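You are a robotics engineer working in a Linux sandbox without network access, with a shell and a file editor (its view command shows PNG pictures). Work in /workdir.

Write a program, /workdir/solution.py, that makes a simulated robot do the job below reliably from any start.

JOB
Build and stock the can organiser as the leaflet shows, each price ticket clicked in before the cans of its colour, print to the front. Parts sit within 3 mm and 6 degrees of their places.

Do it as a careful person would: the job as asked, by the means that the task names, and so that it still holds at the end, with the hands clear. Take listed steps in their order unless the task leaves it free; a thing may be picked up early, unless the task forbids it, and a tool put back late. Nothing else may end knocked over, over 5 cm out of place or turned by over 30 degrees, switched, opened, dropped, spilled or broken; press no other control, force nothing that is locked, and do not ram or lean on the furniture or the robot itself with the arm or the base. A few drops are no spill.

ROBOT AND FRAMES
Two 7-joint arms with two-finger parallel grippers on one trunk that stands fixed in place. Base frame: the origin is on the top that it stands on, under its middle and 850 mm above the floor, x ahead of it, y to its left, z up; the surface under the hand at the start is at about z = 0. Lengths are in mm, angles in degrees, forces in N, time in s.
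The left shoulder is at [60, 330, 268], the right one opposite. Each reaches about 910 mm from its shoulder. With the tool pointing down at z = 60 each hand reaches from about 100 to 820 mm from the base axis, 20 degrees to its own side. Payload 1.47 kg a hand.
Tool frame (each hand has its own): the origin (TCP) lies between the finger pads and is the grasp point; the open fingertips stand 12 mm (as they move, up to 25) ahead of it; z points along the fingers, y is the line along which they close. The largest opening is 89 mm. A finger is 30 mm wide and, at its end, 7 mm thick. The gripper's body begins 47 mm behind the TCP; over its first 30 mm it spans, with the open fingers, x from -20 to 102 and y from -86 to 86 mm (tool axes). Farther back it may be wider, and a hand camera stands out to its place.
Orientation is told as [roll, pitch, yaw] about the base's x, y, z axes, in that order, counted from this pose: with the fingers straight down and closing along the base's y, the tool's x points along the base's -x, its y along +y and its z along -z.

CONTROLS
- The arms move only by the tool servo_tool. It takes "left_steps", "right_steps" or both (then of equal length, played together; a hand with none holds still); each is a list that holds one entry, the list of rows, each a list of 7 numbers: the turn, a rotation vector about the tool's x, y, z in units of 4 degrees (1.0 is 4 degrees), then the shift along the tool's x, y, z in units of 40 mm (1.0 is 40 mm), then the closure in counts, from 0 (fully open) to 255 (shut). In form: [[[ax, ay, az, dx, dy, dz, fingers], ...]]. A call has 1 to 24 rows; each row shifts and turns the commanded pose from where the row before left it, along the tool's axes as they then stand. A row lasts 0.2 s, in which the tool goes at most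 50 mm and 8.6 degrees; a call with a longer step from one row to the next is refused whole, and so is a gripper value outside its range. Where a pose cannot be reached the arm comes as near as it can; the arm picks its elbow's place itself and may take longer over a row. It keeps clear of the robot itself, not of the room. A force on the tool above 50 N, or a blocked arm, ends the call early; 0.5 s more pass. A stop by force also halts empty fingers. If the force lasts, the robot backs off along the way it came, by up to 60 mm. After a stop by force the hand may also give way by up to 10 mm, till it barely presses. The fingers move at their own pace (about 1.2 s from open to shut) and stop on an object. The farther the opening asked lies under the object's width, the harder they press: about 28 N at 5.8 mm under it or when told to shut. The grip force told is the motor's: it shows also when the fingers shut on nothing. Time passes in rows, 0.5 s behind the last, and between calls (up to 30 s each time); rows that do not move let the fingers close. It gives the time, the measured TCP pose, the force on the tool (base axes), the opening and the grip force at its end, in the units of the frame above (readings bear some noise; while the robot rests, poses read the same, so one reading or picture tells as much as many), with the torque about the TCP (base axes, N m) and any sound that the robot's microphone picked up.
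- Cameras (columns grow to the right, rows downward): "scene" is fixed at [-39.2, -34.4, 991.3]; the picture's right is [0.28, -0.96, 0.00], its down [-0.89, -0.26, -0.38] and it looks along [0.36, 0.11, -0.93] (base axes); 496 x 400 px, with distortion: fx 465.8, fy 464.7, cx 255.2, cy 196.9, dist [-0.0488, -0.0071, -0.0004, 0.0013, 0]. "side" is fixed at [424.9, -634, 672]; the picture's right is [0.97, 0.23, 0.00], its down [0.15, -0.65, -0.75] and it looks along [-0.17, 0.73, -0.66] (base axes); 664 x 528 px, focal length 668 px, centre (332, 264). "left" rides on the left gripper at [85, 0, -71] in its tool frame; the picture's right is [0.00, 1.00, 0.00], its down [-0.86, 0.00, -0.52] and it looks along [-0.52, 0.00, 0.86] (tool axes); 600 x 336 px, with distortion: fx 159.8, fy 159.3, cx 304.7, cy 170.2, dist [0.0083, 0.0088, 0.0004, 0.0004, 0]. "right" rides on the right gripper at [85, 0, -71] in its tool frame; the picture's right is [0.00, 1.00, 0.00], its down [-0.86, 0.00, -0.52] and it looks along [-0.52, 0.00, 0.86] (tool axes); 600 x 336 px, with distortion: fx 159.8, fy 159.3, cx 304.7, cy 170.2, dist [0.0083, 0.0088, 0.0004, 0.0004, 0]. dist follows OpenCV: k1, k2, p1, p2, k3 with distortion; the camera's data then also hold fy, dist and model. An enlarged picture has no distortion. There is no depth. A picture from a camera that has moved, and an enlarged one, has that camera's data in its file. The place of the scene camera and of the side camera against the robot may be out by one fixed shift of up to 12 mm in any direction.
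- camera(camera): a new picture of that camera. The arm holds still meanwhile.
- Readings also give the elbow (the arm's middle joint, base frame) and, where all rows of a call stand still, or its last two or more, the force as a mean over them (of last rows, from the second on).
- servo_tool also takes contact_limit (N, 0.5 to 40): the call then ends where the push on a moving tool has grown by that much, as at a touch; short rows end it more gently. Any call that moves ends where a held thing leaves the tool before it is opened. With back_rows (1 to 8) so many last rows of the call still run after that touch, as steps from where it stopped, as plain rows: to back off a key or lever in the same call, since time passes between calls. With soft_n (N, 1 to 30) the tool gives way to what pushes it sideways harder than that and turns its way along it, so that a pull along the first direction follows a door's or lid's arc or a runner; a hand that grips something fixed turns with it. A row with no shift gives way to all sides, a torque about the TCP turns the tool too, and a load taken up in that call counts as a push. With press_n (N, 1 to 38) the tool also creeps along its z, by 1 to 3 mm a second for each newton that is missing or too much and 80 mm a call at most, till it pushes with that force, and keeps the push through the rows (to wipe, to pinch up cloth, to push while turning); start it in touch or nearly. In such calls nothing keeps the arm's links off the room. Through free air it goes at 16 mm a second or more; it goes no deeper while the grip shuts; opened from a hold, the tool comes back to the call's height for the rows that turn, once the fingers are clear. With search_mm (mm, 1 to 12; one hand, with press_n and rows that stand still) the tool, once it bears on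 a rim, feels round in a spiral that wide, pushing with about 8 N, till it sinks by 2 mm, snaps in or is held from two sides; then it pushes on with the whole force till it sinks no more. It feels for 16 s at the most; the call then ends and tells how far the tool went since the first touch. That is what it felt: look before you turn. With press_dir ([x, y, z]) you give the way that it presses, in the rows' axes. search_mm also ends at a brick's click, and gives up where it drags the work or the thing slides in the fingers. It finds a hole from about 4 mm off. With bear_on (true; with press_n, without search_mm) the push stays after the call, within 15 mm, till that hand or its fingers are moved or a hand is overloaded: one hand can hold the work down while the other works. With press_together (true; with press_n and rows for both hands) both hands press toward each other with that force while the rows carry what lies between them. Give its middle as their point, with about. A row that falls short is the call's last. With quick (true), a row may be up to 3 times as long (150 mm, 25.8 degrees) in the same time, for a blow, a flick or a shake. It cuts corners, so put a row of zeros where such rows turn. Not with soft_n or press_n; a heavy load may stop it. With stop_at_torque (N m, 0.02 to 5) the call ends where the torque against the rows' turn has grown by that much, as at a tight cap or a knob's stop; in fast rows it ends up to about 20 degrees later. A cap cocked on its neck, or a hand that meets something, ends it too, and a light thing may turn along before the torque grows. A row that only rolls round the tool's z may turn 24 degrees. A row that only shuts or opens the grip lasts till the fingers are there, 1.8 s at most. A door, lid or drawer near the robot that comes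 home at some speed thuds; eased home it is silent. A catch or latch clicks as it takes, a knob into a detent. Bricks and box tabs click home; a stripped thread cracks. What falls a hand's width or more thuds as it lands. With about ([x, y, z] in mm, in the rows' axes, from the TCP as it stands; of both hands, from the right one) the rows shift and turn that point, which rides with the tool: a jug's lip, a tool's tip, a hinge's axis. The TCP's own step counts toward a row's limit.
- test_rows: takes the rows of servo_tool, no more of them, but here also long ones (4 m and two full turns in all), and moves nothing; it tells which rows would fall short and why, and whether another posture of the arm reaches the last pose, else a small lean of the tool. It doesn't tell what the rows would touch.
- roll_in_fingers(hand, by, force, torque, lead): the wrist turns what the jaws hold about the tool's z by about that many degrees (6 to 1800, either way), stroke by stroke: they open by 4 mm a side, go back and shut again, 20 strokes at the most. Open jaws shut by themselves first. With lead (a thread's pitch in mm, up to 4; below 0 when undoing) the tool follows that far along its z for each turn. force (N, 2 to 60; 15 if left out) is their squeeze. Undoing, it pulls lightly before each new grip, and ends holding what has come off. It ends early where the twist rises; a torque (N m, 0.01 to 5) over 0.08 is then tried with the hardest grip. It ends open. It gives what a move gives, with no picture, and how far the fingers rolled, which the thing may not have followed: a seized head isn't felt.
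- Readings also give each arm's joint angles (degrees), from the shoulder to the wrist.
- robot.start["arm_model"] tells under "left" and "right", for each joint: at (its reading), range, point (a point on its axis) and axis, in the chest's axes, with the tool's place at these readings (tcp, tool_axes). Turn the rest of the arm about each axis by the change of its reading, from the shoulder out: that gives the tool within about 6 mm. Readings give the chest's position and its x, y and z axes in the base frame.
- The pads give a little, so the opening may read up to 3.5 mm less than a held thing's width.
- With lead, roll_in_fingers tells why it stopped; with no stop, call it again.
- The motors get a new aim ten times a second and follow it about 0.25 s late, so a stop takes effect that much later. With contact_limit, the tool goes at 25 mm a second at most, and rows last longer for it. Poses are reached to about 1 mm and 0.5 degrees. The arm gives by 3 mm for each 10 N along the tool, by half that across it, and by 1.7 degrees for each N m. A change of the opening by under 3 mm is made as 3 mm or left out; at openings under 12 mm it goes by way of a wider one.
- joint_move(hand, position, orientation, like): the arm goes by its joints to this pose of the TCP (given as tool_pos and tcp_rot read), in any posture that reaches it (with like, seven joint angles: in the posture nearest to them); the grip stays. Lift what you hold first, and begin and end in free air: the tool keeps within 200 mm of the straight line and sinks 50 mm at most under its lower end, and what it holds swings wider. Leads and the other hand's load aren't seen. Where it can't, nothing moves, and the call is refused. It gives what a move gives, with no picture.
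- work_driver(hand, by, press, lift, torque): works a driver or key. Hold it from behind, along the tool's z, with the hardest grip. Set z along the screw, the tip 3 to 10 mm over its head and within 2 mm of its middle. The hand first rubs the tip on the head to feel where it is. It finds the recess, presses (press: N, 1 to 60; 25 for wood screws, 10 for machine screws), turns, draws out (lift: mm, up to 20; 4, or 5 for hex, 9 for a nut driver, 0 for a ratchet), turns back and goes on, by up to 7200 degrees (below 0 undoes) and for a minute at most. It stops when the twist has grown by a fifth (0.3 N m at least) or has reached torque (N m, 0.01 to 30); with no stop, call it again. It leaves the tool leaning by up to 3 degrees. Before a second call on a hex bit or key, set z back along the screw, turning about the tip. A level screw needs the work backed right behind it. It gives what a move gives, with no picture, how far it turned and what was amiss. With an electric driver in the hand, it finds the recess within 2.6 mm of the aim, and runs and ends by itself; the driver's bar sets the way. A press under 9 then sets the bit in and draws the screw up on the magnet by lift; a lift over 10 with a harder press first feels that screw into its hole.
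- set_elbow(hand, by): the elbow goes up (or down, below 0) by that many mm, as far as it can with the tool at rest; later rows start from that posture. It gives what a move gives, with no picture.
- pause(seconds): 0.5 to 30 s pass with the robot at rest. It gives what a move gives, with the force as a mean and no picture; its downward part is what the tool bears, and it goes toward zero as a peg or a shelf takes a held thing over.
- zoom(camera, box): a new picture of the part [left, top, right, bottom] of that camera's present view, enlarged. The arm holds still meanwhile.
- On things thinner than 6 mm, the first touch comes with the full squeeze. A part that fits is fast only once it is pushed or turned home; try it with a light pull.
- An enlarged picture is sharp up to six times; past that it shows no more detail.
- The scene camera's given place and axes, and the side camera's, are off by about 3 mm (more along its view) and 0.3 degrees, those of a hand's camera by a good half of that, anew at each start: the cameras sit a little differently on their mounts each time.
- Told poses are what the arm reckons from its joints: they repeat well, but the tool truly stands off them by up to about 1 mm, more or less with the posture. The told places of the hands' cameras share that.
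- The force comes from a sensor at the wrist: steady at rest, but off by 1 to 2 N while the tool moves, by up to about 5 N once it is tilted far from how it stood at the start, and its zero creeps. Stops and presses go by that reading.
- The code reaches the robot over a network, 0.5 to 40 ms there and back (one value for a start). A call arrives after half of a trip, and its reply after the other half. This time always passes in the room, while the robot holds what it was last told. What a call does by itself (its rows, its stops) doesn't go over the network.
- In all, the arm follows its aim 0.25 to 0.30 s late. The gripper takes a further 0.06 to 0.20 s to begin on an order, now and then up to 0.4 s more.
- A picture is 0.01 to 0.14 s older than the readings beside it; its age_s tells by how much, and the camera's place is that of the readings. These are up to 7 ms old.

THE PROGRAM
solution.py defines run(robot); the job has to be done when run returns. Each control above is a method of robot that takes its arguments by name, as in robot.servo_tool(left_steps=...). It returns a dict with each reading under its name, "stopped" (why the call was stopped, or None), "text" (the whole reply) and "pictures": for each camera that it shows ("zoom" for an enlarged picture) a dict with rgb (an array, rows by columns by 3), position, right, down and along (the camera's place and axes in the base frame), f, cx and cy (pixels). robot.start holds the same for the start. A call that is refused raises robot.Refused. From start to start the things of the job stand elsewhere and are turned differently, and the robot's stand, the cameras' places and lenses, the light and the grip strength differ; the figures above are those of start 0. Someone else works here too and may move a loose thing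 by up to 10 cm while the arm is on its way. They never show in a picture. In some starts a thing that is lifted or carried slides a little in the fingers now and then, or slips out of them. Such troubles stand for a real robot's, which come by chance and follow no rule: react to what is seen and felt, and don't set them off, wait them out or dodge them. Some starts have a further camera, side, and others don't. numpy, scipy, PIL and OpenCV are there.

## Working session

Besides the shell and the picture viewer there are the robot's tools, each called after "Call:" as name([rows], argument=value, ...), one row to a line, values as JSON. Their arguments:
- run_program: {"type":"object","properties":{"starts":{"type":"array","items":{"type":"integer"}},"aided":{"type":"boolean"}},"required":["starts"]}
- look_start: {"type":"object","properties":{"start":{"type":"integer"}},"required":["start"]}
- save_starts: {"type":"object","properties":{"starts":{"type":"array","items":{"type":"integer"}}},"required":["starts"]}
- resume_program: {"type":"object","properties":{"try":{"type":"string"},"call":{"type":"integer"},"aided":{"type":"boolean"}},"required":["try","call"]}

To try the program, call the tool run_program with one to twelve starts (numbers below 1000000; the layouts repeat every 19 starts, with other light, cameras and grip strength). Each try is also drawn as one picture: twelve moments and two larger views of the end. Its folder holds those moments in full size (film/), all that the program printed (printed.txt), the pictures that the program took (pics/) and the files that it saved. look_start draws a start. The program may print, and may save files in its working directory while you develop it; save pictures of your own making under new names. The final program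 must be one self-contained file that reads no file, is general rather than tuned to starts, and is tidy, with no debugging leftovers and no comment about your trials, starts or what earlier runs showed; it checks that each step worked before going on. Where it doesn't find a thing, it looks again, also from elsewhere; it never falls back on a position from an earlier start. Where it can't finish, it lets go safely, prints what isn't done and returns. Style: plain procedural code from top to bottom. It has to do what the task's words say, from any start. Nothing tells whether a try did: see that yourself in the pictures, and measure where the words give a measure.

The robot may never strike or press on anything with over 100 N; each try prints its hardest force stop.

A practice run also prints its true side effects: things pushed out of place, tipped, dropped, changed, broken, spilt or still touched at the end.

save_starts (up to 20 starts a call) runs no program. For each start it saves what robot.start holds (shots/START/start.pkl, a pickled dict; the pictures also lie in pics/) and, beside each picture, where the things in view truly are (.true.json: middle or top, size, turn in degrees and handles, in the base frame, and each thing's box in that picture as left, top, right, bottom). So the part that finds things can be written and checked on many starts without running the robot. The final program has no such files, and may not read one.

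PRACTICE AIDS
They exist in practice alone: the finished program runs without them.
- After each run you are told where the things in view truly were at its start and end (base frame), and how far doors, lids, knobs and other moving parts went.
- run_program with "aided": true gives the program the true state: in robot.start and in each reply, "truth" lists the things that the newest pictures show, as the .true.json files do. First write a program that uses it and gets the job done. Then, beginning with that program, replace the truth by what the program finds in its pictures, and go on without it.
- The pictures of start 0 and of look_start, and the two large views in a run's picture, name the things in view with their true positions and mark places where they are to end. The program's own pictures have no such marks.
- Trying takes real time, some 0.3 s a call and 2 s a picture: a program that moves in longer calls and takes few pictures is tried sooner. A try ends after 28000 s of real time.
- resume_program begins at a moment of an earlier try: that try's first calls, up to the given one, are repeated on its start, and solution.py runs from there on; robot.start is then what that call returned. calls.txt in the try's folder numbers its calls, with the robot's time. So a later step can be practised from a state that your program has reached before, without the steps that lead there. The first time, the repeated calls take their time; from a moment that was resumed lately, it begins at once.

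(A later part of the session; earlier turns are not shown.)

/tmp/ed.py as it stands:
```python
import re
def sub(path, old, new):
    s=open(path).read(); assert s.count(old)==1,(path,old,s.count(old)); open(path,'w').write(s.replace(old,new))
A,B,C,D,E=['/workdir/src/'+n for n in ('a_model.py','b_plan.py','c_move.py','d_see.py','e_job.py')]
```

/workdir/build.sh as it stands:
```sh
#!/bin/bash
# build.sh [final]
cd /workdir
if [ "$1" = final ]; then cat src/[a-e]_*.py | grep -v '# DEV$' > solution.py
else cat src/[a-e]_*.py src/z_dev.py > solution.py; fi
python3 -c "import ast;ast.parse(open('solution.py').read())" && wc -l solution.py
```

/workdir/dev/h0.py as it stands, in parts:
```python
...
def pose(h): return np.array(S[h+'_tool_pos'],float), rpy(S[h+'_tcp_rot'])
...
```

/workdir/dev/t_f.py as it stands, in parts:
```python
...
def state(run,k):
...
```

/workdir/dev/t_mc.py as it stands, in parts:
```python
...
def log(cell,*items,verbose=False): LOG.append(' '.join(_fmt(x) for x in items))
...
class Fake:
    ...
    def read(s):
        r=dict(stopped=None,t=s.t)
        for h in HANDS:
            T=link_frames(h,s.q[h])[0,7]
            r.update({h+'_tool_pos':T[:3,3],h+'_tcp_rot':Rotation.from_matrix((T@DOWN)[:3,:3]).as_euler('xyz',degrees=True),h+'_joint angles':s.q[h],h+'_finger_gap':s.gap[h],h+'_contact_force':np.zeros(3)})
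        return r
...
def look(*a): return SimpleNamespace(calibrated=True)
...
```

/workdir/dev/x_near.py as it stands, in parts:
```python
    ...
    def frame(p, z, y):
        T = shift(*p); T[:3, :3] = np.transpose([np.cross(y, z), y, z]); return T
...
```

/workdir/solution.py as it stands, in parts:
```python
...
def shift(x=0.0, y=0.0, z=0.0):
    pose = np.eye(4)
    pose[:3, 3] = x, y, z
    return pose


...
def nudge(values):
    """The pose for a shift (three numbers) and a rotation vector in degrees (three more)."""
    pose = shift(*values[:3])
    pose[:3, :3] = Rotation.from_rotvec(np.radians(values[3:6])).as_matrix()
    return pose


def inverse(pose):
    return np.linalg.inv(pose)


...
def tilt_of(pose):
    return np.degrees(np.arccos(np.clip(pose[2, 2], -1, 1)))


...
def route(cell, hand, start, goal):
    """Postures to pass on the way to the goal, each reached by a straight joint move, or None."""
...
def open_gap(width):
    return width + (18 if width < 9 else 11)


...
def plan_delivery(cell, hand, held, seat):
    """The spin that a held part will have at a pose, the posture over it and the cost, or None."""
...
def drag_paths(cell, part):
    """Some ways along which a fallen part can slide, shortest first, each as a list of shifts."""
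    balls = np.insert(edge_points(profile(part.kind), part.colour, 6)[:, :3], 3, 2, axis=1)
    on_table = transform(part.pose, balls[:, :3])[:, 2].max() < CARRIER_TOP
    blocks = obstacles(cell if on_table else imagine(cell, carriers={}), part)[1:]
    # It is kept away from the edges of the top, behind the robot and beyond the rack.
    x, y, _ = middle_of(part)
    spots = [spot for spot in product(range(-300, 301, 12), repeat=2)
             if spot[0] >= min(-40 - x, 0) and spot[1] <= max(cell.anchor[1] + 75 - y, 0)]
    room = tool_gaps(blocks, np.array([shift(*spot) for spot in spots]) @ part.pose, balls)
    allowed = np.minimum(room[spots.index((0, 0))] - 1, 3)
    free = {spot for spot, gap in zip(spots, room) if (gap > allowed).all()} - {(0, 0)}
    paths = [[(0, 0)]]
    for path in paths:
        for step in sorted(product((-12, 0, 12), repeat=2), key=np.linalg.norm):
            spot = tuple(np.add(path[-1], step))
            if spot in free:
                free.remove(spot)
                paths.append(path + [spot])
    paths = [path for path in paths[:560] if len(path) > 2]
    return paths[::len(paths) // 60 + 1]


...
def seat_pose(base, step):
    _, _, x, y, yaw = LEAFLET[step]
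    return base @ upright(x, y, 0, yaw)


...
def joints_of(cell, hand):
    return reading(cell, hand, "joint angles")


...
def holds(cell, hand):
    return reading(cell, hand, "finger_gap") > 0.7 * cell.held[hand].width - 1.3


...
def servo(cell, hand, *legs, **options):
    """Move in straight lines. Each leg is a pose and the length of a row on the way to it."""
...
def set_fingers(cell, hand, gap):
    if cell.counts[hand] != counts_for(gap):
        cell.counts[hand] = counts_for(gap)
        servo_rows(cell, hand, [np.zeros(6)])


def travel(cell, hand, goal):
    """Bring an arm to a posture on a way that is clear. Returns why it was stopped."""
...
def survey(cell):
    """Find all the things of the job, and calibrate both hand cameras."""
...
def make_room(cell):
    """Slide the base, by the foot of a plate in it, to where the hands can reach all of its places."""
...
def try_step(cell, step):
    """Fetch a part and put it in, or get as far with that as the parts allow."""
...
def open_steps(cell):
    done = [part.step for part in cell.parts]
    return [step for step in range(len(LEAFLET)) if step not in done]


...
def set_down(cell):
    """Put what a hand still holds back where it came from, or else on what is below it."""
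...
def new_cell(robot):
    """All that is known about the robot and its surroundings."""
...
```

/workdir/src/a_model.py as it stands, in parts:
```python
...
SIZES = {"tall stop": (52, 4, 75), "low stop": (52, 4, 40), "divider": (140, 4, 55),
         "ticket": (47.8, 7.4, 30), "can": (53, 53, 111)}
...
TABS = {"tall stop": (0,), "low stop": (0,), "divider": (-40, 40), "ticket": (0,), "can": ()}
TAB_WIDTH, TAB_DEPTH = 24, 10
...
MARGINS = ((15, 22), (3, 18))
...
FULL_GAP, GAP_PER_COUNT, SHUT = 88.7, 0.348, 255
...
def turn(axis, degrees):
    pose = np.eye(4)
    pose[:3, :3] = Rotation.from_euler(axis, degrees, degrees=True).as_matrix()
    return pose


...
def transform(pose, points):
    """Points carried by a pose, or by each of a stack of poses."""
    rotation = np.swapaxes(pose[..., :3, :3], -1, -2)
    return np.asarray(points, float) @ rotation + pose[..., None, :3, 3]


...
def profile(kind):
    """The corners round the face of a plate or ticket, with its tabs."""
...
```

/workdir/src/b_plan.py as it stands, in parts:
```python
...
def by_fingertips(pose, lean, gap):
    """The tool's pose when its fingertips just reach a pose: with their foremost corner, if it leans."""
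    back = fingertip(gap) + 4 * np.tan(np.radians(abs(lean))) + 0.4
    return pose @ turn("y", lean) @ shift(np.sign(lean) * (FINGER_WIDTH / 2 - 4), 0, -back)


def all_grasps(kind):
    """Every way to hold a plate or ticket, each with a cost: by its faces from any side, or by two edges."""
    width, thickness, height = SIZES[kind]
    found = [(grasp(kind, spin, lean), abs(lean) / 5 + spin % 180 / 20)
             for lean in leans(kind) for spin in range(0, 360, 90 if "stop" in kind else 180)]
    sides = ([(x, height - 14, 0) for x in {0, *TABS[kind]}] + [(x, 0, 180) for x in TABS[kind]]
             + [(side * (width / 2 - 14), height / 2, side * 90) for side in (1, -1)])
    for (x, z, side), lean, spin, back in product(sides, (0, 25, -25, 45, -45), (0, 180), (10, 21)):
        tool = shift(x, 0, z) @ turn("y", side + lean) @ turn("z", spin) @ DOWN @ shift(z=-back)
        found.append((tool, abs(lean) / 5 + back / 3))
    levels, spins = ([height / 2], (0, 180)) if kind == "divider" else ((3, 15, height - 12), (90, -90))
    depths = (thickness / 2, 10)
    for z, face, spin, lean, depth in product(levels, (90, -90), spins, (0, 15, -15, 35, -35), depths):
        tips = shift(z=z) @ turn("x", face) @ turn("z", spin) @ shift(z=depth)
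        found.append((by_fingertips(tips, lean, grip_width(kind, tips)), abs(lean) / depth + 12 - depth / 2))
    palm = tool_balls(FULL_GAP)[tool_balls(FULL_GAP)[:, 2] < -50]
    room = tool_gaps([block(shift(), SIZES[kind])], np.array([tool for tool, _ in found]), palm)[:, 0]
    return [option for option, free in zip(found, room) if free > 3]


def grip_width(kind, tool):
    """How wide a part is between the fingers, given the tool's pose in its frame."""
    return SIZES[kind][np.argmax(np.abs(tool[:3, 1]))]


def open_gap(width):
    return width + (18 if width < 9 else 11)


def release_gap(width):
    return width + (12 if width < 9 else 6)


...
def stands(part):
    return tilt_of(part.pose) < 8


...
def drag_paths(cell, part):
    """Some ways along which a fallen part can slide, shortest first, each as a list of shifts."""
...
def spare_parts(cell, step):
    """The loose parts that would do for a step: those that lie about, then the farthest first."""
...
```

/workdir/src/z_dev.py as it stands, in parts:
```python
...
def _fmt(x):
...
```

```bash
cd /workdir && cat > dev/x_drop5.py <<'E'


_deliver = deliver
_todo = {}
def _drop(cell, step, mode):
    rng = _todo["rng"]; hand = cell.active; held = cell.held[hand]; part = held.part; over = cell.aim[hand]
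    if mode == "slot":
        h = rng.uniform(0, 55)
        off = part.pose[:3, 1] * rng.uniform(2.5, 4) * rng.choice([-1, 1]) + part.pose[:3, 0] * rng.normal() * 1.5
        at = shift(*over[:3, 3])
        lean = at @ nudge([0, 0, 0, *part.pose[:3, 0] * rng.normal() * 2]) @ inverse(at)
        servo(cell, hand, (shift(*off) @ shift(z=-h) @ lean @ over, 30))
        set_fingers(cell, hand, open_gap(held.width) + 4)
        servo(cell, hand, (over, 30))
    else:
        plan = plan_delivery(cell, hand, held, seat_pose(cell.base, step))
        if not plan: return
        way = route(cell, hand, joints_of(cell, hand), plan.posture)
        h = rng.uniform(0.1, 0.95)
        pts = np.array([joints_of(cell, hand)] + way)
        travel(cell, hand, np.array([np.interp(h * (len(pts) - 1), range(len(pts)), pts[:, k]) for k in range(7)]))
        set_fingers(cell, hand, open_gap(held.width) + 4)
    set_fingers(cell, hand, 0)
    log(cell, "FORCED DROP", mode, h, part.pose, tilt_of(part.pose))


def deliver(cell, step, stopover, fallen):
    mode = None if fallen else _todo.pop(step, None)
    if mode and holds(cell, cell.active):
        _drop(cell, step, mode)
    return _deliver(cell, step, stopover, fallen)


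_STEPS = range(10)
def _choose(rng):
    for step in (rng.integers(0, 2), 2, rng.integers(3, 6), rng.integers(6, 8), rng.integers(8, 10)):
        _todo[int(step)] = str(rng.choice(["slot", "transit", "transit"]))


def run(robot):
    cell = new_cell(robot)
    survey(cell)
    rng = _todo["rng"] = np.random.default_rng(int(abs(cell.corrections["left"][0, 3]) * 1000))
    _choose(rng)
    for step in _STEPS:
        try:
            if step == 10: make_room(cell)
            for _ in range(10):
                if step in open_steps(cell):
                    try_step(cell, step)
        except Exception as trouble:
            log(cell, "TROUBLE", step, __import__("traceback").format_exc() if not isinstance(trouble, RuntimeError) else trouble)
            print("Stopped:", step, trouble)
            look(cell, cell.active)
            set_down(cell)
    for hand in cell.rest:
        travel(cell, hand, cell.rest[hand])
    print("open", [s for s in open_steps(cell) if s in _STEPS])
    log(cell, "end", _time.time() - _T0)
E
export OMP_NUM_THREADS=1 OPENBLAS_NUM_THREADS=1
(python3 dev/t_mc.py 1900 1910 > /tmp/o1 &  python3 dev/t_mc.py 1910 1919 > /tmp/o2; wait); cat /tmp/o1 /tmp/o2 | cut -c1-170; python3 dev/t_f.py 034_start17:48:5 034_start13:36:2 034_start13:41:2| cut -c1-170; ./build.sh && cat dev/x_drop5.py >> solution.py
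```

```text
1900 ok S 0 base <284.6 58.0 18.0|0.6> slid 0 x0 maxcost 25 stopovers 2 t 478 cpu 39 [] []
1901 ok S 1 base <269.5 51.1 18.0|-4.0> slid 0 x0 maxcost 28 stopovers 1 t 465 cpu 24 [] []
1902 ok S 2 base <252.5 70.2 18.0|-94.7> slid 0 x0 maxcost 18 stopovers 1 t 482 cpu 24 [] []
1903 ok S 3 base <284.4 251.3 18.0|1.8> slid 46 x1 maxcost 21 stopovers 0 t 423 cpu 12 [] []
1904 ok S 4 base <257.9 260.4 18.0|1.6> slid 71 x1 maxcost 20 stopovers 0 t 423 cpu 13 [] []
1905 ok S 5 base <239.6 91.0 18.0|6.0> slid 0 x0 maxcost 16 stopovers 0 t 437 cpu 14 [] []
1906 ok S 6 base <322.0 258.0 18.0|-4.0> slid 26 x1 maxcost 15 stopovers 0 t 413 cpu 10 [] []
1907 ok S 7 base <316.5 109.5 18.0|2.8> slid 0 x0 maxcost 20 stopovers 0 t 443 cpu 12 [] []
1908 ok S 8 base <252.2 259.9 18.0|2.8> slid 71 x1 maxcost 24 stopovers 0 t 467 cpu 13 [] []
1909 ok S 9 base <269.0 156.4 18.0|-2.9> slid 0 x0 maxcost 29 stopovers 0 t 429 cpu 35 [] []
1910 ok S 10 base <291.1 207.6 18.0|-2.8> slid 26 x1 maxcost 20 stopovers 0 t 422 cpu 10 [] []
1911 ok S 11 base <320.9 109.7 18.0|-3.4> slid 0 x0 maxcost 17 stopovers 0 t 418 cpu 10 [] []
1912 ok S 12 base <325.1 218.8 18.0|93.3> slid -26 x1 maxcost 15 stopovers 0 t 446 cpu 15 [] []
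1913 ok S 13 base <247.5 230.0 18.0|97.8> slid 0 x0 maxcost 18 stopovers 0 t 469 cpu 19 [] []
1914 ok S 14 base <337.7 102.5 18.0|-0.5> slid 0 x0 maxcost 21 stopovers 0 t 458 cpu 13 [] []
1915 ok S 15 base <362.7 263.4 18.0|-1.3> slid 0 x0 maxcost 15 stopovers 0 t 390 cpu 10 [] []
1916 ok S 16 base <271.1 245.5 18.0|88.3> slid 0 x0 maxcost 17 stopovers 0 t 450 cpu 16 [] []
1917 ok S 17 base <287.4 251.5 18.0|-0.3> slid 46 x1 maxcost 18 stopovers 0 t 425 cpu 11 [] []
1918 ok S 18 base <227.3 36.0 18.0|-102.9> slid 0 x0 maxcost 24 stopovers 1 t 483 cpu 21 [] []
034_start17:48:5 anchor (304.2 507.6 0.00) base <286.3 255.4 18.0|-0.1> part <214.3 611.8 18.6|-90.3> (234.3 611.7 19.0) 89.0
  drag path pushing ((0 0) (-12 -12) (-24 -24)) (left 20.0)
  -> ('left', 'pushing', '9.3', (15, 22), '<268.9 647.6 46.0|-90.0>') 2.0 s
034_start13:36:2 anchor (307.1 504.8 0.00) base <253.5 232.8 18.0|97.8> part <160.4 380.1 11.0|83.1> (197.6 375.6 10.9) 90.2
  -> None 10.5 s
034_start13:41:2 anchor (307.1 504.8 0.00) base <253.5 232.8 18.0|97.8> part <193.6 372.8 2.3|-88.3> (231.1 373.9 2.9) 89.2
  drag path pushing ((0 0) (0 12) (0 24) (12 36) (24 48)) None
  drag path pushing ((0 0) (-12 0) (-24 12) (-36 24) (-48 36) (-60 48)) None
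  drag path pushing ((0 0) (0 12) (0 24) (0 36) (0 48) (0 60) (-12 72)) None
  drag path pushing ((0 0) (0 12) (0 24) (0 36) (0 48) (0 60) (0 72) (0 84)) None
  drag path pushing ((0 0) (0 12) (0 24) (12 36) (24 48) (36 60) (48 72) (60 84)) None
  drag path pushing ((0 0) (-12 12) (-24 24) (-36 36) (-48 48) (-60 60) (-72 72) (-84 84)) None
  drag path drawing ((0 0) (0 12) (0 24) (12 36) (24 48)) None
  drag path drawing ((0 0) (-12 0) (-24 12) (-36 24) (-48 36) (-60 48)) None
  drag path drawing ((0 0) (0 12) (0 24) (0 36) (0 48) (0 60) (-12 72)) None
  drag path drawing ((0 0) (0 12) (0 24) (0 36) (0 48) (0 60) (0 72) (0 84)) None
  drag path drawing ((0 0) (0 12) (0 24) (12 36) (24 48) (36 60) (48 72) (60 84)) None
  drag path drawing ((0 0) (-12 12) (-24 24) (-36 36) (-48 48) (-60 60) (-72 72) (-84 84)) (left 20.0)
  -> ('left', 'drawing', '12.3', (15, 22), '<201.4 357.9 33.2|60.0>') 13.4 s
2348 solution.py
```

```bash
cd /workdir && cat > /tmp/e2.py <<'EOF'
exec(open('/tmp/ed.py').read())
sub(B,'''    levels, spins = ([height / 2], (0, 180)) if kind == "divider" else ((3, 15, height - 12), (90, -90))
    depths = (thickness / 2, 10)
    for z, face, spin, lean, depth in product(levels, (90, -90), spins, (0, 15, -15, 35, -35), depths):
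        tips = shift(z=z) @ turn("x", face) @ turn("z", spin) @ shift(z=depth)
        found.append((by_fingertips(tips, lean, grip_width(kind, tips)), abs(lean) / depth + 12 - depth / 2))
''','''    pinches = [(height - spans(kind)[2] / 2, spin) for spin in (0, 180)]
    pinches += product((3, 15, height - 12), (90, -90)) if width < FULL_GAP else ()
    for (z, spin), face, lean, depth in product(pinches, (90, -90), (0, 15, -15, 35, -35), (thickness / 2, 10)):
        tips = shift(z=z) @ turn("x", face) @ turn("z", spin) @ shift(z=depth)
        span = grip_width(kind, tips)
        found.append((by_fingertips(tips, lean, span), abs(lean) / depth + 12 - depth / 2 + max(span - 75, 0)))
''')
sub(B,'''def grip_width(kind, tool):
    """How wide a part is between the fingers, given the tool's pose in its frame."""
    return SIZES[kind][np.argmax(np.abs(tool[:3, 1]))]


def open_gap(width):
    return width + (18 if width < 9 else 11)


def release_gap(width):
    return width + (12 if width < 9 else 6)
''','''def spans(kind):
    """The sizes of a part through its middle, with the tab if it has one there."""
    return np.add(SIZES[kind], (0, 0, TAB_DEPTH * (0 in TABS[kind])))


def grip_width(kind, tool):
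    """How wide a part is between the fingers, given the tool's pose in its frame."""
    return spans(kind)[np.argmax(np.abs(tool[:3, 1]))]


def open_gap(width):
    return min(width + (18 if width < 9 else 11), FULL_GAP)


def release_gap(width):
    return min(width + (12 if width < 9 else 6), FULL_GAP)
''')
EOF
python3 /tmp/e2.py; export OMP_NUM_THREADS=1 OPENBLAS_NUM_THREADS=1
python3 dev/t_f.py 034_start17:48:5 034_start13:36:2 034_start13:41:2 034_start6:37:2 034_start1:91:17 | grep -v "drag path" | cut -c1-170; python3 - <<'E'
exec(open('/workdir/dev/t_f.py').read().split("if __name__")[0])
cell=state('034_start6',37); part=[p for p in spare_parts(cell,2) if not stands(p)][0]
print(part.pose, transform(part.pose,profile(part.kind)))
for p in cell.parts[:10]: print(p.kind,_fmt(p.pose),p.step)
for m in MARGINS:
    cell.margins=m; P=drag_paths(cell,part); print(len(P),[tuple(map(int,p[-1])) for p in P][:20])
E
```

```text
034_start17:48:5 anchor (304.2 507.6 0.00) base <286.3 255.4 18.0|-0.1> part <214.3 611.8 18.6|-90.3> (234.3 611.7 19.0) 89.0
  -> ('left', '(fallen 0.00 2 50 5.9 2)', '56.5', (15, 22), '<229.3 611.7 40.0|-90.3>') 0.3 s
034_start13:36:2 anchor (307.1 504.8 0.00) base <253.5 232.8 18.0|97.8> part <160.4 380.1 11.0|83.1> (197.6 375.6 10.9) 90.2
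  -> ('left', 'drawing', '12.4', (15, 22), '<197.9 388.6 46.4|-180.0>') 4.5 s
034_start13:41:2 anchor (307.1 504.8 0.00) base <253.5 232.8 18.0|97.8> part <193.6 372.8 2.3|-88.3> (231.1 373.9 2.9) 89.2
  -> ('left', 'drawing', '10.6', (15, 22), '<260.6 374.8 30.2|-150.0>') 7.7 s
034_start6:37:2 anchor (363.6 515.7 0.00) base <330.1 260.1 18.0|-4.3> part <428.9 390.4 13.2|86.5> (466.3 388.2 12.8) 90.5
  -> None 0.4 s
034_start1:91:17 anchor (295.1 305.5 0.00) base <266.5 48.0 18.0|-4.1> part <126.6 -275.3 5.6|-87.9> (141.6 -274.8 5.1) 91.9
  -> ('left', 'drawing', '14.6', (15, 22), '<147.5 -263.7 37.0|60.0>') 3.6 s
[[  0.05  -0.02   1.   428.91]
 [  0.9   -0.44  -0.06 390.35]
 [  0.44   0.9   -0.01  13.17]
 [  0.     0.     0.     1.  ]] [[430.33 413.71  24.51]
 [497.22 409.93  23.87]
 [504.77 402.3   20.31]
 [502.8  369.96   4.61]
 [494.37 363.22   1.2 ]
 [427.48 366.99   1.84]
 [428.25 379.57   7.94]
 [418.26 380.13   8.04]
 [419.58 401.69  18.5 ]
 [429.56 401.13  18.4 ]]
tall stop <387.4 189.7 18.0|-94.4> 1
tall stop <392.1 256.2 18.0|-94.3> 0
low stop <258.3 452.3 16.0|-93.1> None
low stop <262.2 524.2 16.0|-93.1> None
low stop <266.1 596.1 16.0|-93.1> None
divider <407.4 432.2 16.0|-3.1> None
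divider <410.5 488.1 16.0|-3.1> None
divider <413.5 544.1 16.0|-3.1> None
divider <416.5 600.0 16.0|-3.1> None
can <325.0 -1.7 16.0|54.0> None
0 []
0 []
```

```bash
cd /workdir && python3 - <<'E'
exec(open('/tmp/ed.py').read())
sub(B,'allowed = np.minimum(room[spots.index((0, 0))] - 1, 3)','allowed = np.minimum(room[spots.index((0, 0))] - 4, 2)')
E
export OMP_NUM_THREADS=1 OPENBLAS_NUM_THREADS=1
python3 dev/t_f.py 034_start13:36:2 034_start13:41:2 034_start6:37:2 034_start1:91:17 | grep -v "None$" | cut -c1-170;  ./build.sh && cat dev/x_drop5.py >> solution.py
```

```text
034_start13:36:2 anchor (307.1 504.8 0.00) base <253.5 232.8 18.0|97.8> part <160.4 380.1 11.0|83.1> (197.6 375.6 10.9) 90.2
  drag path drawing ((0 0) (12 0) (24 -12)) (left 20.0)
  -> ('left', 'drawing', '12.4', (15, 22), '<197.9 388.6 46.4|-180.0>') 4.8 s
034_start13:41:2 anchor (307.1 504.8 0.00) base <253.5 232.8 18.0|97.8> part <193.6 372.8 2.3|-88.3> (231.1 373.9 2.9) 89.2
  drag path drawing ((0 0) (12 12) (24 24)) (left 20.0)
  -> ('left', 'drawing', '10.8', (15, 22), '<230.2 359.9 33.7|-180.0>') 3.9 s
034_start6:37:2 anchor (363.6 515.7 0.00) base <330.1 260.1 18.0|-4.3> part <428.9 390.4 13.2|86.5> (466.3 388.2 12.8) 90.5
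  drag path drawing ((0 0) (-12 0) (-24 0) (-36 0) (-48 0) (-60 0) (-72 0) (-84 0)) (left 0.00)
  -> ('left', 'drawing', '2.3', (15, 22), '<437.7 402.5 46.1|-120.0>') 2.4 s
034_start1:91:17 anchor (295.1 305.5 0.00) base <266.5 48.0 18.0|-4.1> part <126.6 -275.3 5.6|-87.9> (141.6 -274.8 5.1) 91.9
  drag path drawing ((0 0) (0 12) (0 24) (-12 36) (-24 48)) (left 20.0)
  -> ('left', 'drawing', '14.6', (15, 22), '<147.5 -263.7 37.0|60.0>') 3.7 s
2354 solution.py
```

Call:
run_program(starts=[0,1,4,7,12,14,15,18], aided=true)

```text
start 0: the program ran to its end; ended at 816 s after 564 calls; force stops 0; side effects: none; picture: runs/035_start0/film.png
truly, at the start (base frame, mm): organiser base middle [287.0, 57.0, 9.0], turned -89.0 degrees; lane divider middle [355.0, 391.0, 39.0], turned 0.0 degrees; lane divider middle [355.0, 335.0, 39.0], turned 0.0 degrees; lane divider middle [355.0, 279.0, 39.0], turned 0.0 degrees; lane divider middle [355.0, 223.0, 39.0], turned 0.0 degrees; low stop middle [205.0, 379.0, 31.0], turned -90.0 degrees; low stop middle [205.0, 307.0, 31.0], turned -90.0 degrees; low stop middle [205.0, 235.0, 31.0], turned -90.0 degrees; tall stop middle [250.0, 379.0, 49.0], turned -90.0 degrees; tall stop middle [250.0, 307.0, 49.0], turned -90.0 degrees; tall stop middle [250.0, 235.0, 49.0], turned -90.0 degrees; stout can middle [285.0, -274.0, 72.0], turned 4.0 degrees; stout can middle [375.0, -124.0, 72.0], turned -21.0 degrees; pale ale can middle [276.0, -130.0, 72.0], turned 29.0 degrees; pale ale can middle [380.0, -196.0, 72.0], turned 4.0 degrees; pilsner can middle [280.0, -202.0, 72.0], turned 54.0 degrees
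truly, at the end (base frame, mm): organiser base middle [287.0, 57.0, 9.0], turned -89.0 degrees; lane divider middle [296.0, -41.0, 41.0], turned -180.0 degrees; lane divider middle [295.0, 91.0, 41.0], turned 1.0 degrees; lane divider middle [295.0, 24.0, 41.0], turned -180.0 degrees; lane divider middle [301.0, 228.0, 2.0], turned 0.0 degrees; low stop middle [233.0, -10.0, 33.0], turned 91.0 degrees; low stop middle [232.0, 57.0, 33.0], turned -89.0 degrees; low stop middle [232.0, 123.0, 33.0], turned -90.0 degrees; tall stop middle [349.0, 58.0, 51.0], turned 90.0 degrees; tall stop middle [349.0, -8.0, 51.0], turned -90.0 degrees; tall stop middle [348.0, 124.0, 51.0], turned -90.0 degrees; stout can middle [285.0, -274.0, 72.0], turned 4.0 degrees; stout can middle [375.0, -124.0, 72.0], turned -21.0 degrees; pale ale can middle [276.0, -130.0, 72.0], turned 29.0 degrees; pale ale can middle [380.0, -196.0, 72.0], turned 4.0 degrees; pilsner can middle [280.0, -202.0, 72.0], turned 54.0 degrees
Stopped: 9 no hand can bring a white divider to its place
open [9]

start 1: the program ran to its end; ended at 762 s after 530 calls; force stops 0; side effects: none; picture: runs/035_start1/film.png
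truly, at the start (base frame, mm): organiser base middle [266.0, 48.0, 9.0], turned -94.0 degrees; lane divider middle [347.0, 390.0, 39.0], turned -3.0 degrees; lane divider middle [344.0, 334.0, 39.0], turned -3.0 degrees; lane divider middle [341.0, 278.0, 39.0], turned -3.0 degrees; lane divider middle [338.0, 222.0, 39.0], turned -3.0 degrees; low stop middle [197.0, 386.0, 31.0], turned -93.0 degrees; low stop middle [193.0, 314.0, 31.0], turned -93.0 degrees; low stop middle [189.0, 242.0, 31.0], turned -93.0 degrees; tall stop middle [242.0, 384.0, 49.0], turned -93.0 degrees; tall stop middle [238.0, 312.0, 49.0], turned -93.0 degrees; tall stop middle [234.0, 240.0, 49.0], turned -93.0 degrees; stout can middle [274.0, -273.0, 72.0], turned 0.0 degrees; stout can middle [382.0, -121.0, 72.0], turned -96.0 degrees; pale ale can middle [273.0, -129.0, 72.0], turned 25.0 degrees; pale ale can middle [373.0, -201.0, 72.0], turned 0.0 degrees; pilsner can middle [273.0, -201.0, 72.0], turned 50.0 degrees
truly, at the end (base frame, mm): organiser base middle [266.0, 48.0, 9.0], turned -94.0 degrees; lane divider middle [268.0, -52.0, 41.0], turned 176.0 degrees; lane divider middle [276.0, 80.0, 41.0], turned 176.0 degrees; lane divider middle [272.0, 14.0, 41.0], turned 176.0 degrees; lane divider middle [281.0, 146.0, 41.0], turned -4.0 degrees; low stop middle [217.0, 118.0, 33.0], turned -94.0 degrees; low stop middle [207.0, -14.0, 33.0], turned 86.0 degrees; low stop middle [212.0, 52.0, 33.0], turned -94.0 degrees; tall stop middle [328.0, 44.0, 51.0], turned -94.0 degrees; tall stop middle [323.0, -22.0, 51.0], turned -94.0 degrees; tall stop middle [333.0, 110.0, 51.0], turned 86.0 degrees; stout can middle [274.0, -273.0, 72.0], turned 0.0 degrees; stout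 can middle [382.0, -121.0, 72.0], turned -96.0 degrees; pale ale can middle [273.0, -129.0, 72.0], turned 25.0 degrees; pale ale can middle [373.0, -201.0, 72.0], turned 0.0 degrees; pilsner can middle [273.0, -201.0, 72.0], turned 50.0 degrees
open []

start 4: the program ran to its end; ended at 748 s after 531 calls; force stops 0; side effects: none; picture: runs/035_start4/film.png
truly, at the start (base frame, mm): organiser base middle [259.0, 265.0, 9.0], turned -88.0 degrees; lane divider middle [355.0, 591.0, 39.0], turned 0.0 degrees; lane divider middle [355.0, 535.0, 39.0], turned 0.0 degrees; lane divider middle [355.0, 479.0, 39.0], turned 0.0 degrees; lane divider middle [355.0, 423.0, 39.0], turned 0.0 degrees; low stop middle [205.0, 579.0, 31.0], turned -90.0 degrees; low stop middle [205.0, 507.0, 31.0], turned -90.0 degrees; low stop middle [205.0, 435.0, 31.0], turned -90.0 degrees; tall stop middle [250.0, 579.0, 49.0], turned -90.0 degrees; tall stop middle [250.0, 507.0, 49.0], turned -90.0 degrees; tall stop middle [250.0, 435.0, 49.0], turned -90.0 degrees; stout can middle [280.0, -79.0, 72.0], turned 0.0 degrees; stout can middle [364.0, 76.0, 72.0], turned -8.0 degrees; pale ale can middle [280.0, 65.0, 72.0], turned 25.0 degrees; pale ale can middle [380.0, -7.0, 72.0], turned 0.0 degrees; pilsner can middle [280.0, -7.0, 72.0], turned 50.0 degrees
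truly, at the end (base frame, mm): organiser base middle [331.0, 263.0, 9.0], turned -88.0 degrees; lane divider middle [339.0, 296.0, 41.0], turned 2.0 degrees; lane divider middle [336.0, 362.0, 41.0], turned 2.0 degrees; lane divider middle [343.0, 164.0, 41.0], turned -178.0 degrees; lane divider middle [340.0, 230.0, 41.0], turned -178.0 degrees; low stop middle [279.0, 196.0, 33.0], turned -88.0 degrees; low stop middle [277.0, 262.0, 33.0], turned -88.0 degrees; low stop middle [275.0, 328.0, 33.0], turned 92.0 degrees; tall stop middle [393.0, 265.0, 51.0], turned -88.0 degrees; tall stop middle [398.0, 200.0, 51.0], turned 92.0 degrees; tall stop middle [395.0, 331.0, 51.0], turned -88.0 degrees; stout can middle [280.0, -79.0, 72.0], turned 0.0 degrees; stout can middle [364.0, 76.0, 72.0], turned -8.0 degrees; pale ale can middle [280.0, 65.0, 72.0], turned 25.0 degrees; pale ale can middle [380.0, -7.0, 72.0], turned 0.0 degrees; pilsner can middle [280.0, -7.0, 72.0], turned 50.0 degrees
open []

start 7: the program ran to its end; ended at 1267 s after 838 calls; force stops 0; side effects: none; picture: runs/035_start7/film.png
truly, at the start (base frame, mm): organiser base middle [316.0, 103.0, 9.0], turned -87.0 degrees; lane divider middle [358.0, 447.0, 39.0], turned 2.0 degrees; lane divider middle [360.0, 391.0, 39.0], turned 2.0 degrees; lane divider middle [362.0, 335.0, 39.0], turned 2.0 degrees; lane divider middle [365.0, 279.0, 39.0], turned 2.0 degrees; low stop middle [208.0, 429.0, 31.0], turned -88.0 degrees; low stop middle [211.0, 357.0, 31.0], turned -88.0 degrees; low stop middle [214.0, 285.0, 31.0], turned -88.0 degrees; tall stop middle [253.0, 431.0, 49.0], turned -88.0 degrees; tall stop middle [256.0, 359.0, 49.0], turned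 -88.0 degrees; tall stop middle [259.0, 287.0, 49.0], turned -88.0 degrees; stout can middle [280.0, -229.0, 72.0], turned 0.0 degrees; stout can middle [370.0, -77.0, 72.0], turned 81.0 degrees; pale ale can middle [272.0, -69.0, 72.0], turned -31.0 degrees; pale ale can middle [380.0, -157.0, 72.0], turned 0.0 degrees; pilsner can middle [280.0, -157.0, 72.0], turned 50.0 degrees
truly, at the end (base frame, mm): organiser base middle [316.0, 101.0, 9.0], turned -86.0 degrees; lane divider middle [330.0, 3.0, 41.0], turned 4.0 degrees; lane divider middle [326.0, 68.0, 41.0], turned 3.0 degrees; lane divider middle [322.0, 134.0, 41.0], turned 3.0 degrees; lane divider middle [318.0, 200.0, 41.0], turned 3.0 degrees; low stop middle [133.0, 453.0, 2.0], turned 70.0 degrees; low stop middle [266.0, 32.0, 33.0], turned -87.0 degrees; low stop middle [262.0, 98.0, 33.0], turned -87.0 degrees; tall stop middle [378.0, 104.0, 51.0], turned -86.0 degrees; tall stop middle [382.0, 39.0, 51.0], turned -86.0 degrees; tall stop middle [374.0, 170.0, 51.0], turned -86.0 degrees; stout can middle [280.0, -229.0, 72.0], turned 0.0 degrees; stout can middle [370.0, -77.0, 72.0], turned 81.0 degrees; pale ale can middle [272.0, -69.0, 72.0], turned -31.0 degrees; pale ale can middle [380.0, -157.0, 72.0], turned 0.0 degrees; pilsner can middle [280.0, -157.0, 72.0], turned 50.0 degrees
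open [5]

start 12: the program ran to its end; ended at 817 s after 482 calls; force stops 0; side effects: none; picture: runs/035_start12/film.png
truly, at the start (base frame, mm): organiser base middle [322.0, 221.0, 9.0], turned 3.0 degrees; lane divider middle [349.0, 548.0, 39.0], turned 0.0 degrees; lane divider middle [349.0, 492.0, 39.0], turned 0.0 degrees; lane divider middle [349.0, 436.0, 39.0], turned 0.0 degrees; lane divider middle [349.0, 380.0, 39.0], turned 0.0 degrees; low stop middle [199.0, 536.0, 31.0], turned -90.0 degrees; low stop middle [199.0, 464.0, 31.0], turned -90.0 degrees; low stop middle [199.0, 392.0, 31.0], turned -90.0 degrees; tall stop middle [244.0, 536.0, 49.0], turned -90.0 degrees; tall stop middle [244.0, 464.0, 49.0], turned -90.0 degrees; tall stop middle [244.0, 392.0, 49.0], turned -90.0 degrees; stout can middle [280.0, -129.0, 72.0], turned 0.0 degrees; stout can middle [373.0, 30.0, 72.0], turned -72.0 degrees; pale ale can middle [280.0, 15.0, 72.0], turned 25.0 degrees; pale ale can middle [380.0, -57.0, 72.0], turned 0.0 degrees; pilsner can middle [280.0, -57.0, 72.0], turned 50.0 degrees
truly, at the end (base frame, mm): organiser base middle [323.0, 212.0, 9.0], turned 8.0 degrees; lane divider middle [354.0, 224.0, 41.0], turned -82.0 degrees; lane divider middle [289.0, 215.0, 41.0], turned -82.0 degrees; lane divider middle [224.0, 206.0, 41.0], turned -82.0 degrees; lane divider middle [349.0, 380.0, 39.0], turned 0.0 degrees; low stop middle [395.0, 167.0, 33.0], turned -172.0 degrees; low stop middle [223.0, 416.0, 36.0], turned 169.0 degrees; low stop middle [197.0, 392.0, 31.0], turned -90.0 degrees; tall stop middle [239.0, 470.0, 42.0], turned 1.0 degrees; tall stop middle [247.0, 465.0, 49.0], turned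 -90.0 degrees; tall stop middle [247.0, 392.0, 49.0], turned -90.0 degrees; stout can middle [280.0, -129.0, 72.0], turned 0.0 degrees; stout can middle [373.0, 30.0, 72.0], turned -72.0 degrees; pale ale can middle [280.0, 15.0, 72.0], turned 25.0 degrees; pale ale can middle [380.0, -57.0, 72.0], turned 0.0 degrees; pilsner can middle [280.0, -57.0, 72.0], turned 50.0 degrees
Stopped: 4 no hand can bring a green low stop to its place
Stopped: 5 no hand can bring a green low stop to its place
Stopped: 6 no hand can bring a white divider to its place
open [0, 1, 2, 4, 5, 6]

start 14: the program ran to its end; ended at 817 s after 549 calls; force stops 0; side effects: none; picture: runs/035_start14/film.png
truly, at the start (base frame, mm): organiser base middle [334.0, 101.0, 9.0], turned -91.0 degrees; lane divider middle [355.0, 441.0, 39.0], turned 0.0 degrees; lane divider middle [355.0, 385.0, 39.0], turned 0.0 degrees; lane divider middle [355.0, 329.0, 39.0], turned 0.0 degrees; lane divider middle [355.0, 273.0, 39.0], turned 0.0 degrees; low stop middle [205.0, 429.0, 31.0], turned -90.0 degrees; low stop middle [205.0, 357.0, 31.0], turned -90.0 degrees; low stop middle [205.0, 285.0, 31.0], turned -90.0 degrees; tall stop middle [250.0, 429.0, 49.0], turned -90.0 degrees; tall stop middle [250.0, 357.0, 49.0], turned -90.0 degrees; tall stop middle [250.0, 285.0, 49.0], turned -90.0 degrees; stout can middle [280.0, -229.0, 72.0], turned 0.0 degrees; stout can middle [397.0, -86.0, 72.0], turned -103.0 degrees; pale ale can middle [290.0, -68.0, 72.0], turned -82.0 degrees; pale ale can middle [380.0, -157.0, 72.0], turned 0.0 degrees; pilsner can middle [280.0, -157.0, 72.0], turned 50.0 degrees
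truly, at the end (base frame, mm): organiser base middle [334.0, 100.0, 9.0], turned -90.0 degrees; lane divider middle [341.0, 1.0, 41.0], turned 180.0 degrees; lane divider middle [342.0, 67.0, 41.0], turned 0.0 degrees; lane divider middle [342.0, 133.0, 41.0], turned -180.0 degrees; lane divider middle [342.0, 200.0, 41.0], turned 0.0 degrees; low stop middle [279.0, 35.0, 33.0], turned 90.0 degrees; low stop middle [280.0, 101.0, 33.0], turned 90.0 degrees; low stop middle [280.0, 167.0, 33.0], turned -90.0 degrees; tall stop middle [399.0, 100.0, 51.0], turned -90.0 degrees; tall stop middle [396.0, 34.0, 51.0], turned -91.0 degrees; tall stop middle [396.0, 166.0, 51.0], turned -90.0 degrees; stout can middle [280.0, -229.0, 72.0], turned 0.0 degrees; stout can middle [397.0, -86.0, 72.0], turned -103.0 degrees; pale ale can middle [290.0, -68.0, 72.0], turned -81.0 degrees; pale ale can middle [380.0, -157.0, 72.0], turned 0.0 degrees; pilsner can middle [280.0, -157.0, 72.0], turned 50.0 degrees
open []

start 15: the program ran to its end; ended at 1695 s after 1149 calls; force stops 0; side effects: none; picture: runs/035_start15/film.png
truly, at the start (base frame, mm): organiser base middle [357.0, 263.0, 9.0], turned -91.0 degrees; lane divider middle [396.0, 597.0, 39.0], turned 1.0 degrees; lane divider middle [397.0, 541.0, 39.0], turned 1.0 degrees; lane divider middle [399.0, 485.0, 39.0], turned 1.0 degrees; lane divider middle [400.0, 429.0, 39.0], turned 1.0 degrees; low stop middle [246.0, 582.0, 31.0], turned -89.0 degrees; low stop middle [248.0, 510.0, 31.0], turned -89.0 degrees; low stop middle [250.0, 438.0, 31.0], turned -89.0 degrees; tall stop middle [291.0, 583.0, 49.0], turned -89.0 degrees; tall stop middle [293.0, 511.0, 49.0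], turned -89.0 degrees; tall stop middle [295.0, 439.0, 49.0], turned -89.0 degrees; stout can middle [324.0, -71.0, 72.0], turned -5.0 degrees; stout can middle [435.0, 64.0, 72.0], turned -30.0 degrees; pale ale can middle [335.0, 72.0, 72.0], turned 20.0 degrees; pale ale can middle [429.0, -7.0, 72.0], turned -5.0 degrees; pilsner can middle [330.0, 1.0, 72.0], turned 45.0 degrees
truly, at the end (base frame, mm): organiser base middle [357.0, 263.0, 9.0], turned -91.0 degrees; lane divider middle [363.0, 163.0, 41.0], turned -1.0 degrees; lane divider middle [364.0, 230.0, 41.0], turned -1.0 degrees; lane divider middle [366.0, 362.0, 41.0], turned 179.0 degrees; lane divider middle [366.0, 296.0, 41.0], turned -1.0 degrees; low stop middle [301.0, 198.0, 33.0], turned -91.0 degrees; low stop middle [304.0, 330.0, 33.0], turned 89.0 degrees; low stop middle [303.0, 264.0, 33.0], turned 89.0 degrees; tall stop middle [418.0, 262.0, 51.0], turned -91.0 degrees; tall stop middle [417.0, 195.0, 51.0], turned -91.0 degrees; tall stop middle [420.0, 328.0, 51.0], turned 89.0 degrees; stout can middle [324.0, -71.0, 72.0], turned -4.0 degrees; stout can middle [435.0, 64.0, 72.0], turned -29.0 degrees; pale ale can middle [325.0, 72.0, 72.0], turned 46.0 degrees; pale ale can middle [429.0, -7.0, 72.0], turned -4.0 degrees; pilsner can middle [330.0, 0.0, 72.0], turned 46.0 degrees
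open []

start 18: the program ran to its end; ended at 758 s after 541 calls; force stops 0; side effects: none; picture: runs/035_start18/film.png
truly, at the start (base frame, mm): organiser base middle [233.0, 45.0, 9.0], turned 167.0 degrees; lane divider middle [363.0, 394.0, 39.0], turned -5.0 degrees; lane divider middle [358.0, 339.0, 39.0], turned -5.0 degrees; lane divider middle [353.0, 283.0, 39.0], turned -5.0 degrees; lane divider middle [348.0, 227.0, 39.0], turned -5.0 degrees; low stop middle [213.0, 396.0, 31.0], turned -95.0 degrees; low stop middle [206.0, 324.0, 31.0], turned -95.0 degrees; low stop middle [200.0, 252.0, 31.0], turned -95.0 degrees; tall stop middle [258.0, 392.0, 49.0], turned -95.0 degrees; tall stop middle [251.0, 320.0, 49.0], turned -95.0 degrees; tall stop middle [245.0, 248.0, 49.0], turned -95.0 degrees; stout can middle [278.0, -274.0, 72.0], turned -2.0 degrees; stout can middle [383.0, -134.0, 72.0], turned -27.0 degrees; pale ale can middle [283.0, -130.0, 72.0], turned 23.0 degrees; pale ale can middle [381.0, -205.0, 72.0], turned -2.0 degrees; pilsner can middle [281.0, -202.0, 72.0], turned 48.0 degrees
truly, at the end (base frame, mm): organiser base middle [233.0, 45.0, 9.0], turned 167.0 degrees; lane divider middle [135.0, 60.0, 41.0], turned -103.0 degrees; lane divider middle [264.0, 30.0, 41.0], turned 77.0 degrees; lane divider middle [199.0, 44.0, 41.0], turned -103.0 degrees; lane divider middle [328.0, 15.0, 41.0], turned 77.0 degrees; low stop middle [181.0, 112.0, 33.0], turned -13.0 degrees; low stop middle [246.0, 98.0, 33.0], turned -13.0 degrees; low stop middle [309.0, 83.0, 33.0], turned 167.0 degrees; tall stop middle [220.0, -16.0, 51.0], turned -13.0 degrees; tall stop middle [154.0, -1.0,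 51.0], turned -13.0 degrees; tall stop middle [283.0, -30.0, 51.0], turned -13.0 degrees; stout can middle [278.0, -274.0, 72.0], turned -2.0 degrees; stout can middle [383.0, -134.0, 72.0], turned -27.0 degrees; pale ale can middle [283.0, -130.0, 72.0], turned 23.0 degrees; pale ale can middle [381.0, -205.0, 72.0], turned -2.0 degrees; pilsner can middle [281.0, -202.0, 72.0], turned 48.0 degrees
open []
```

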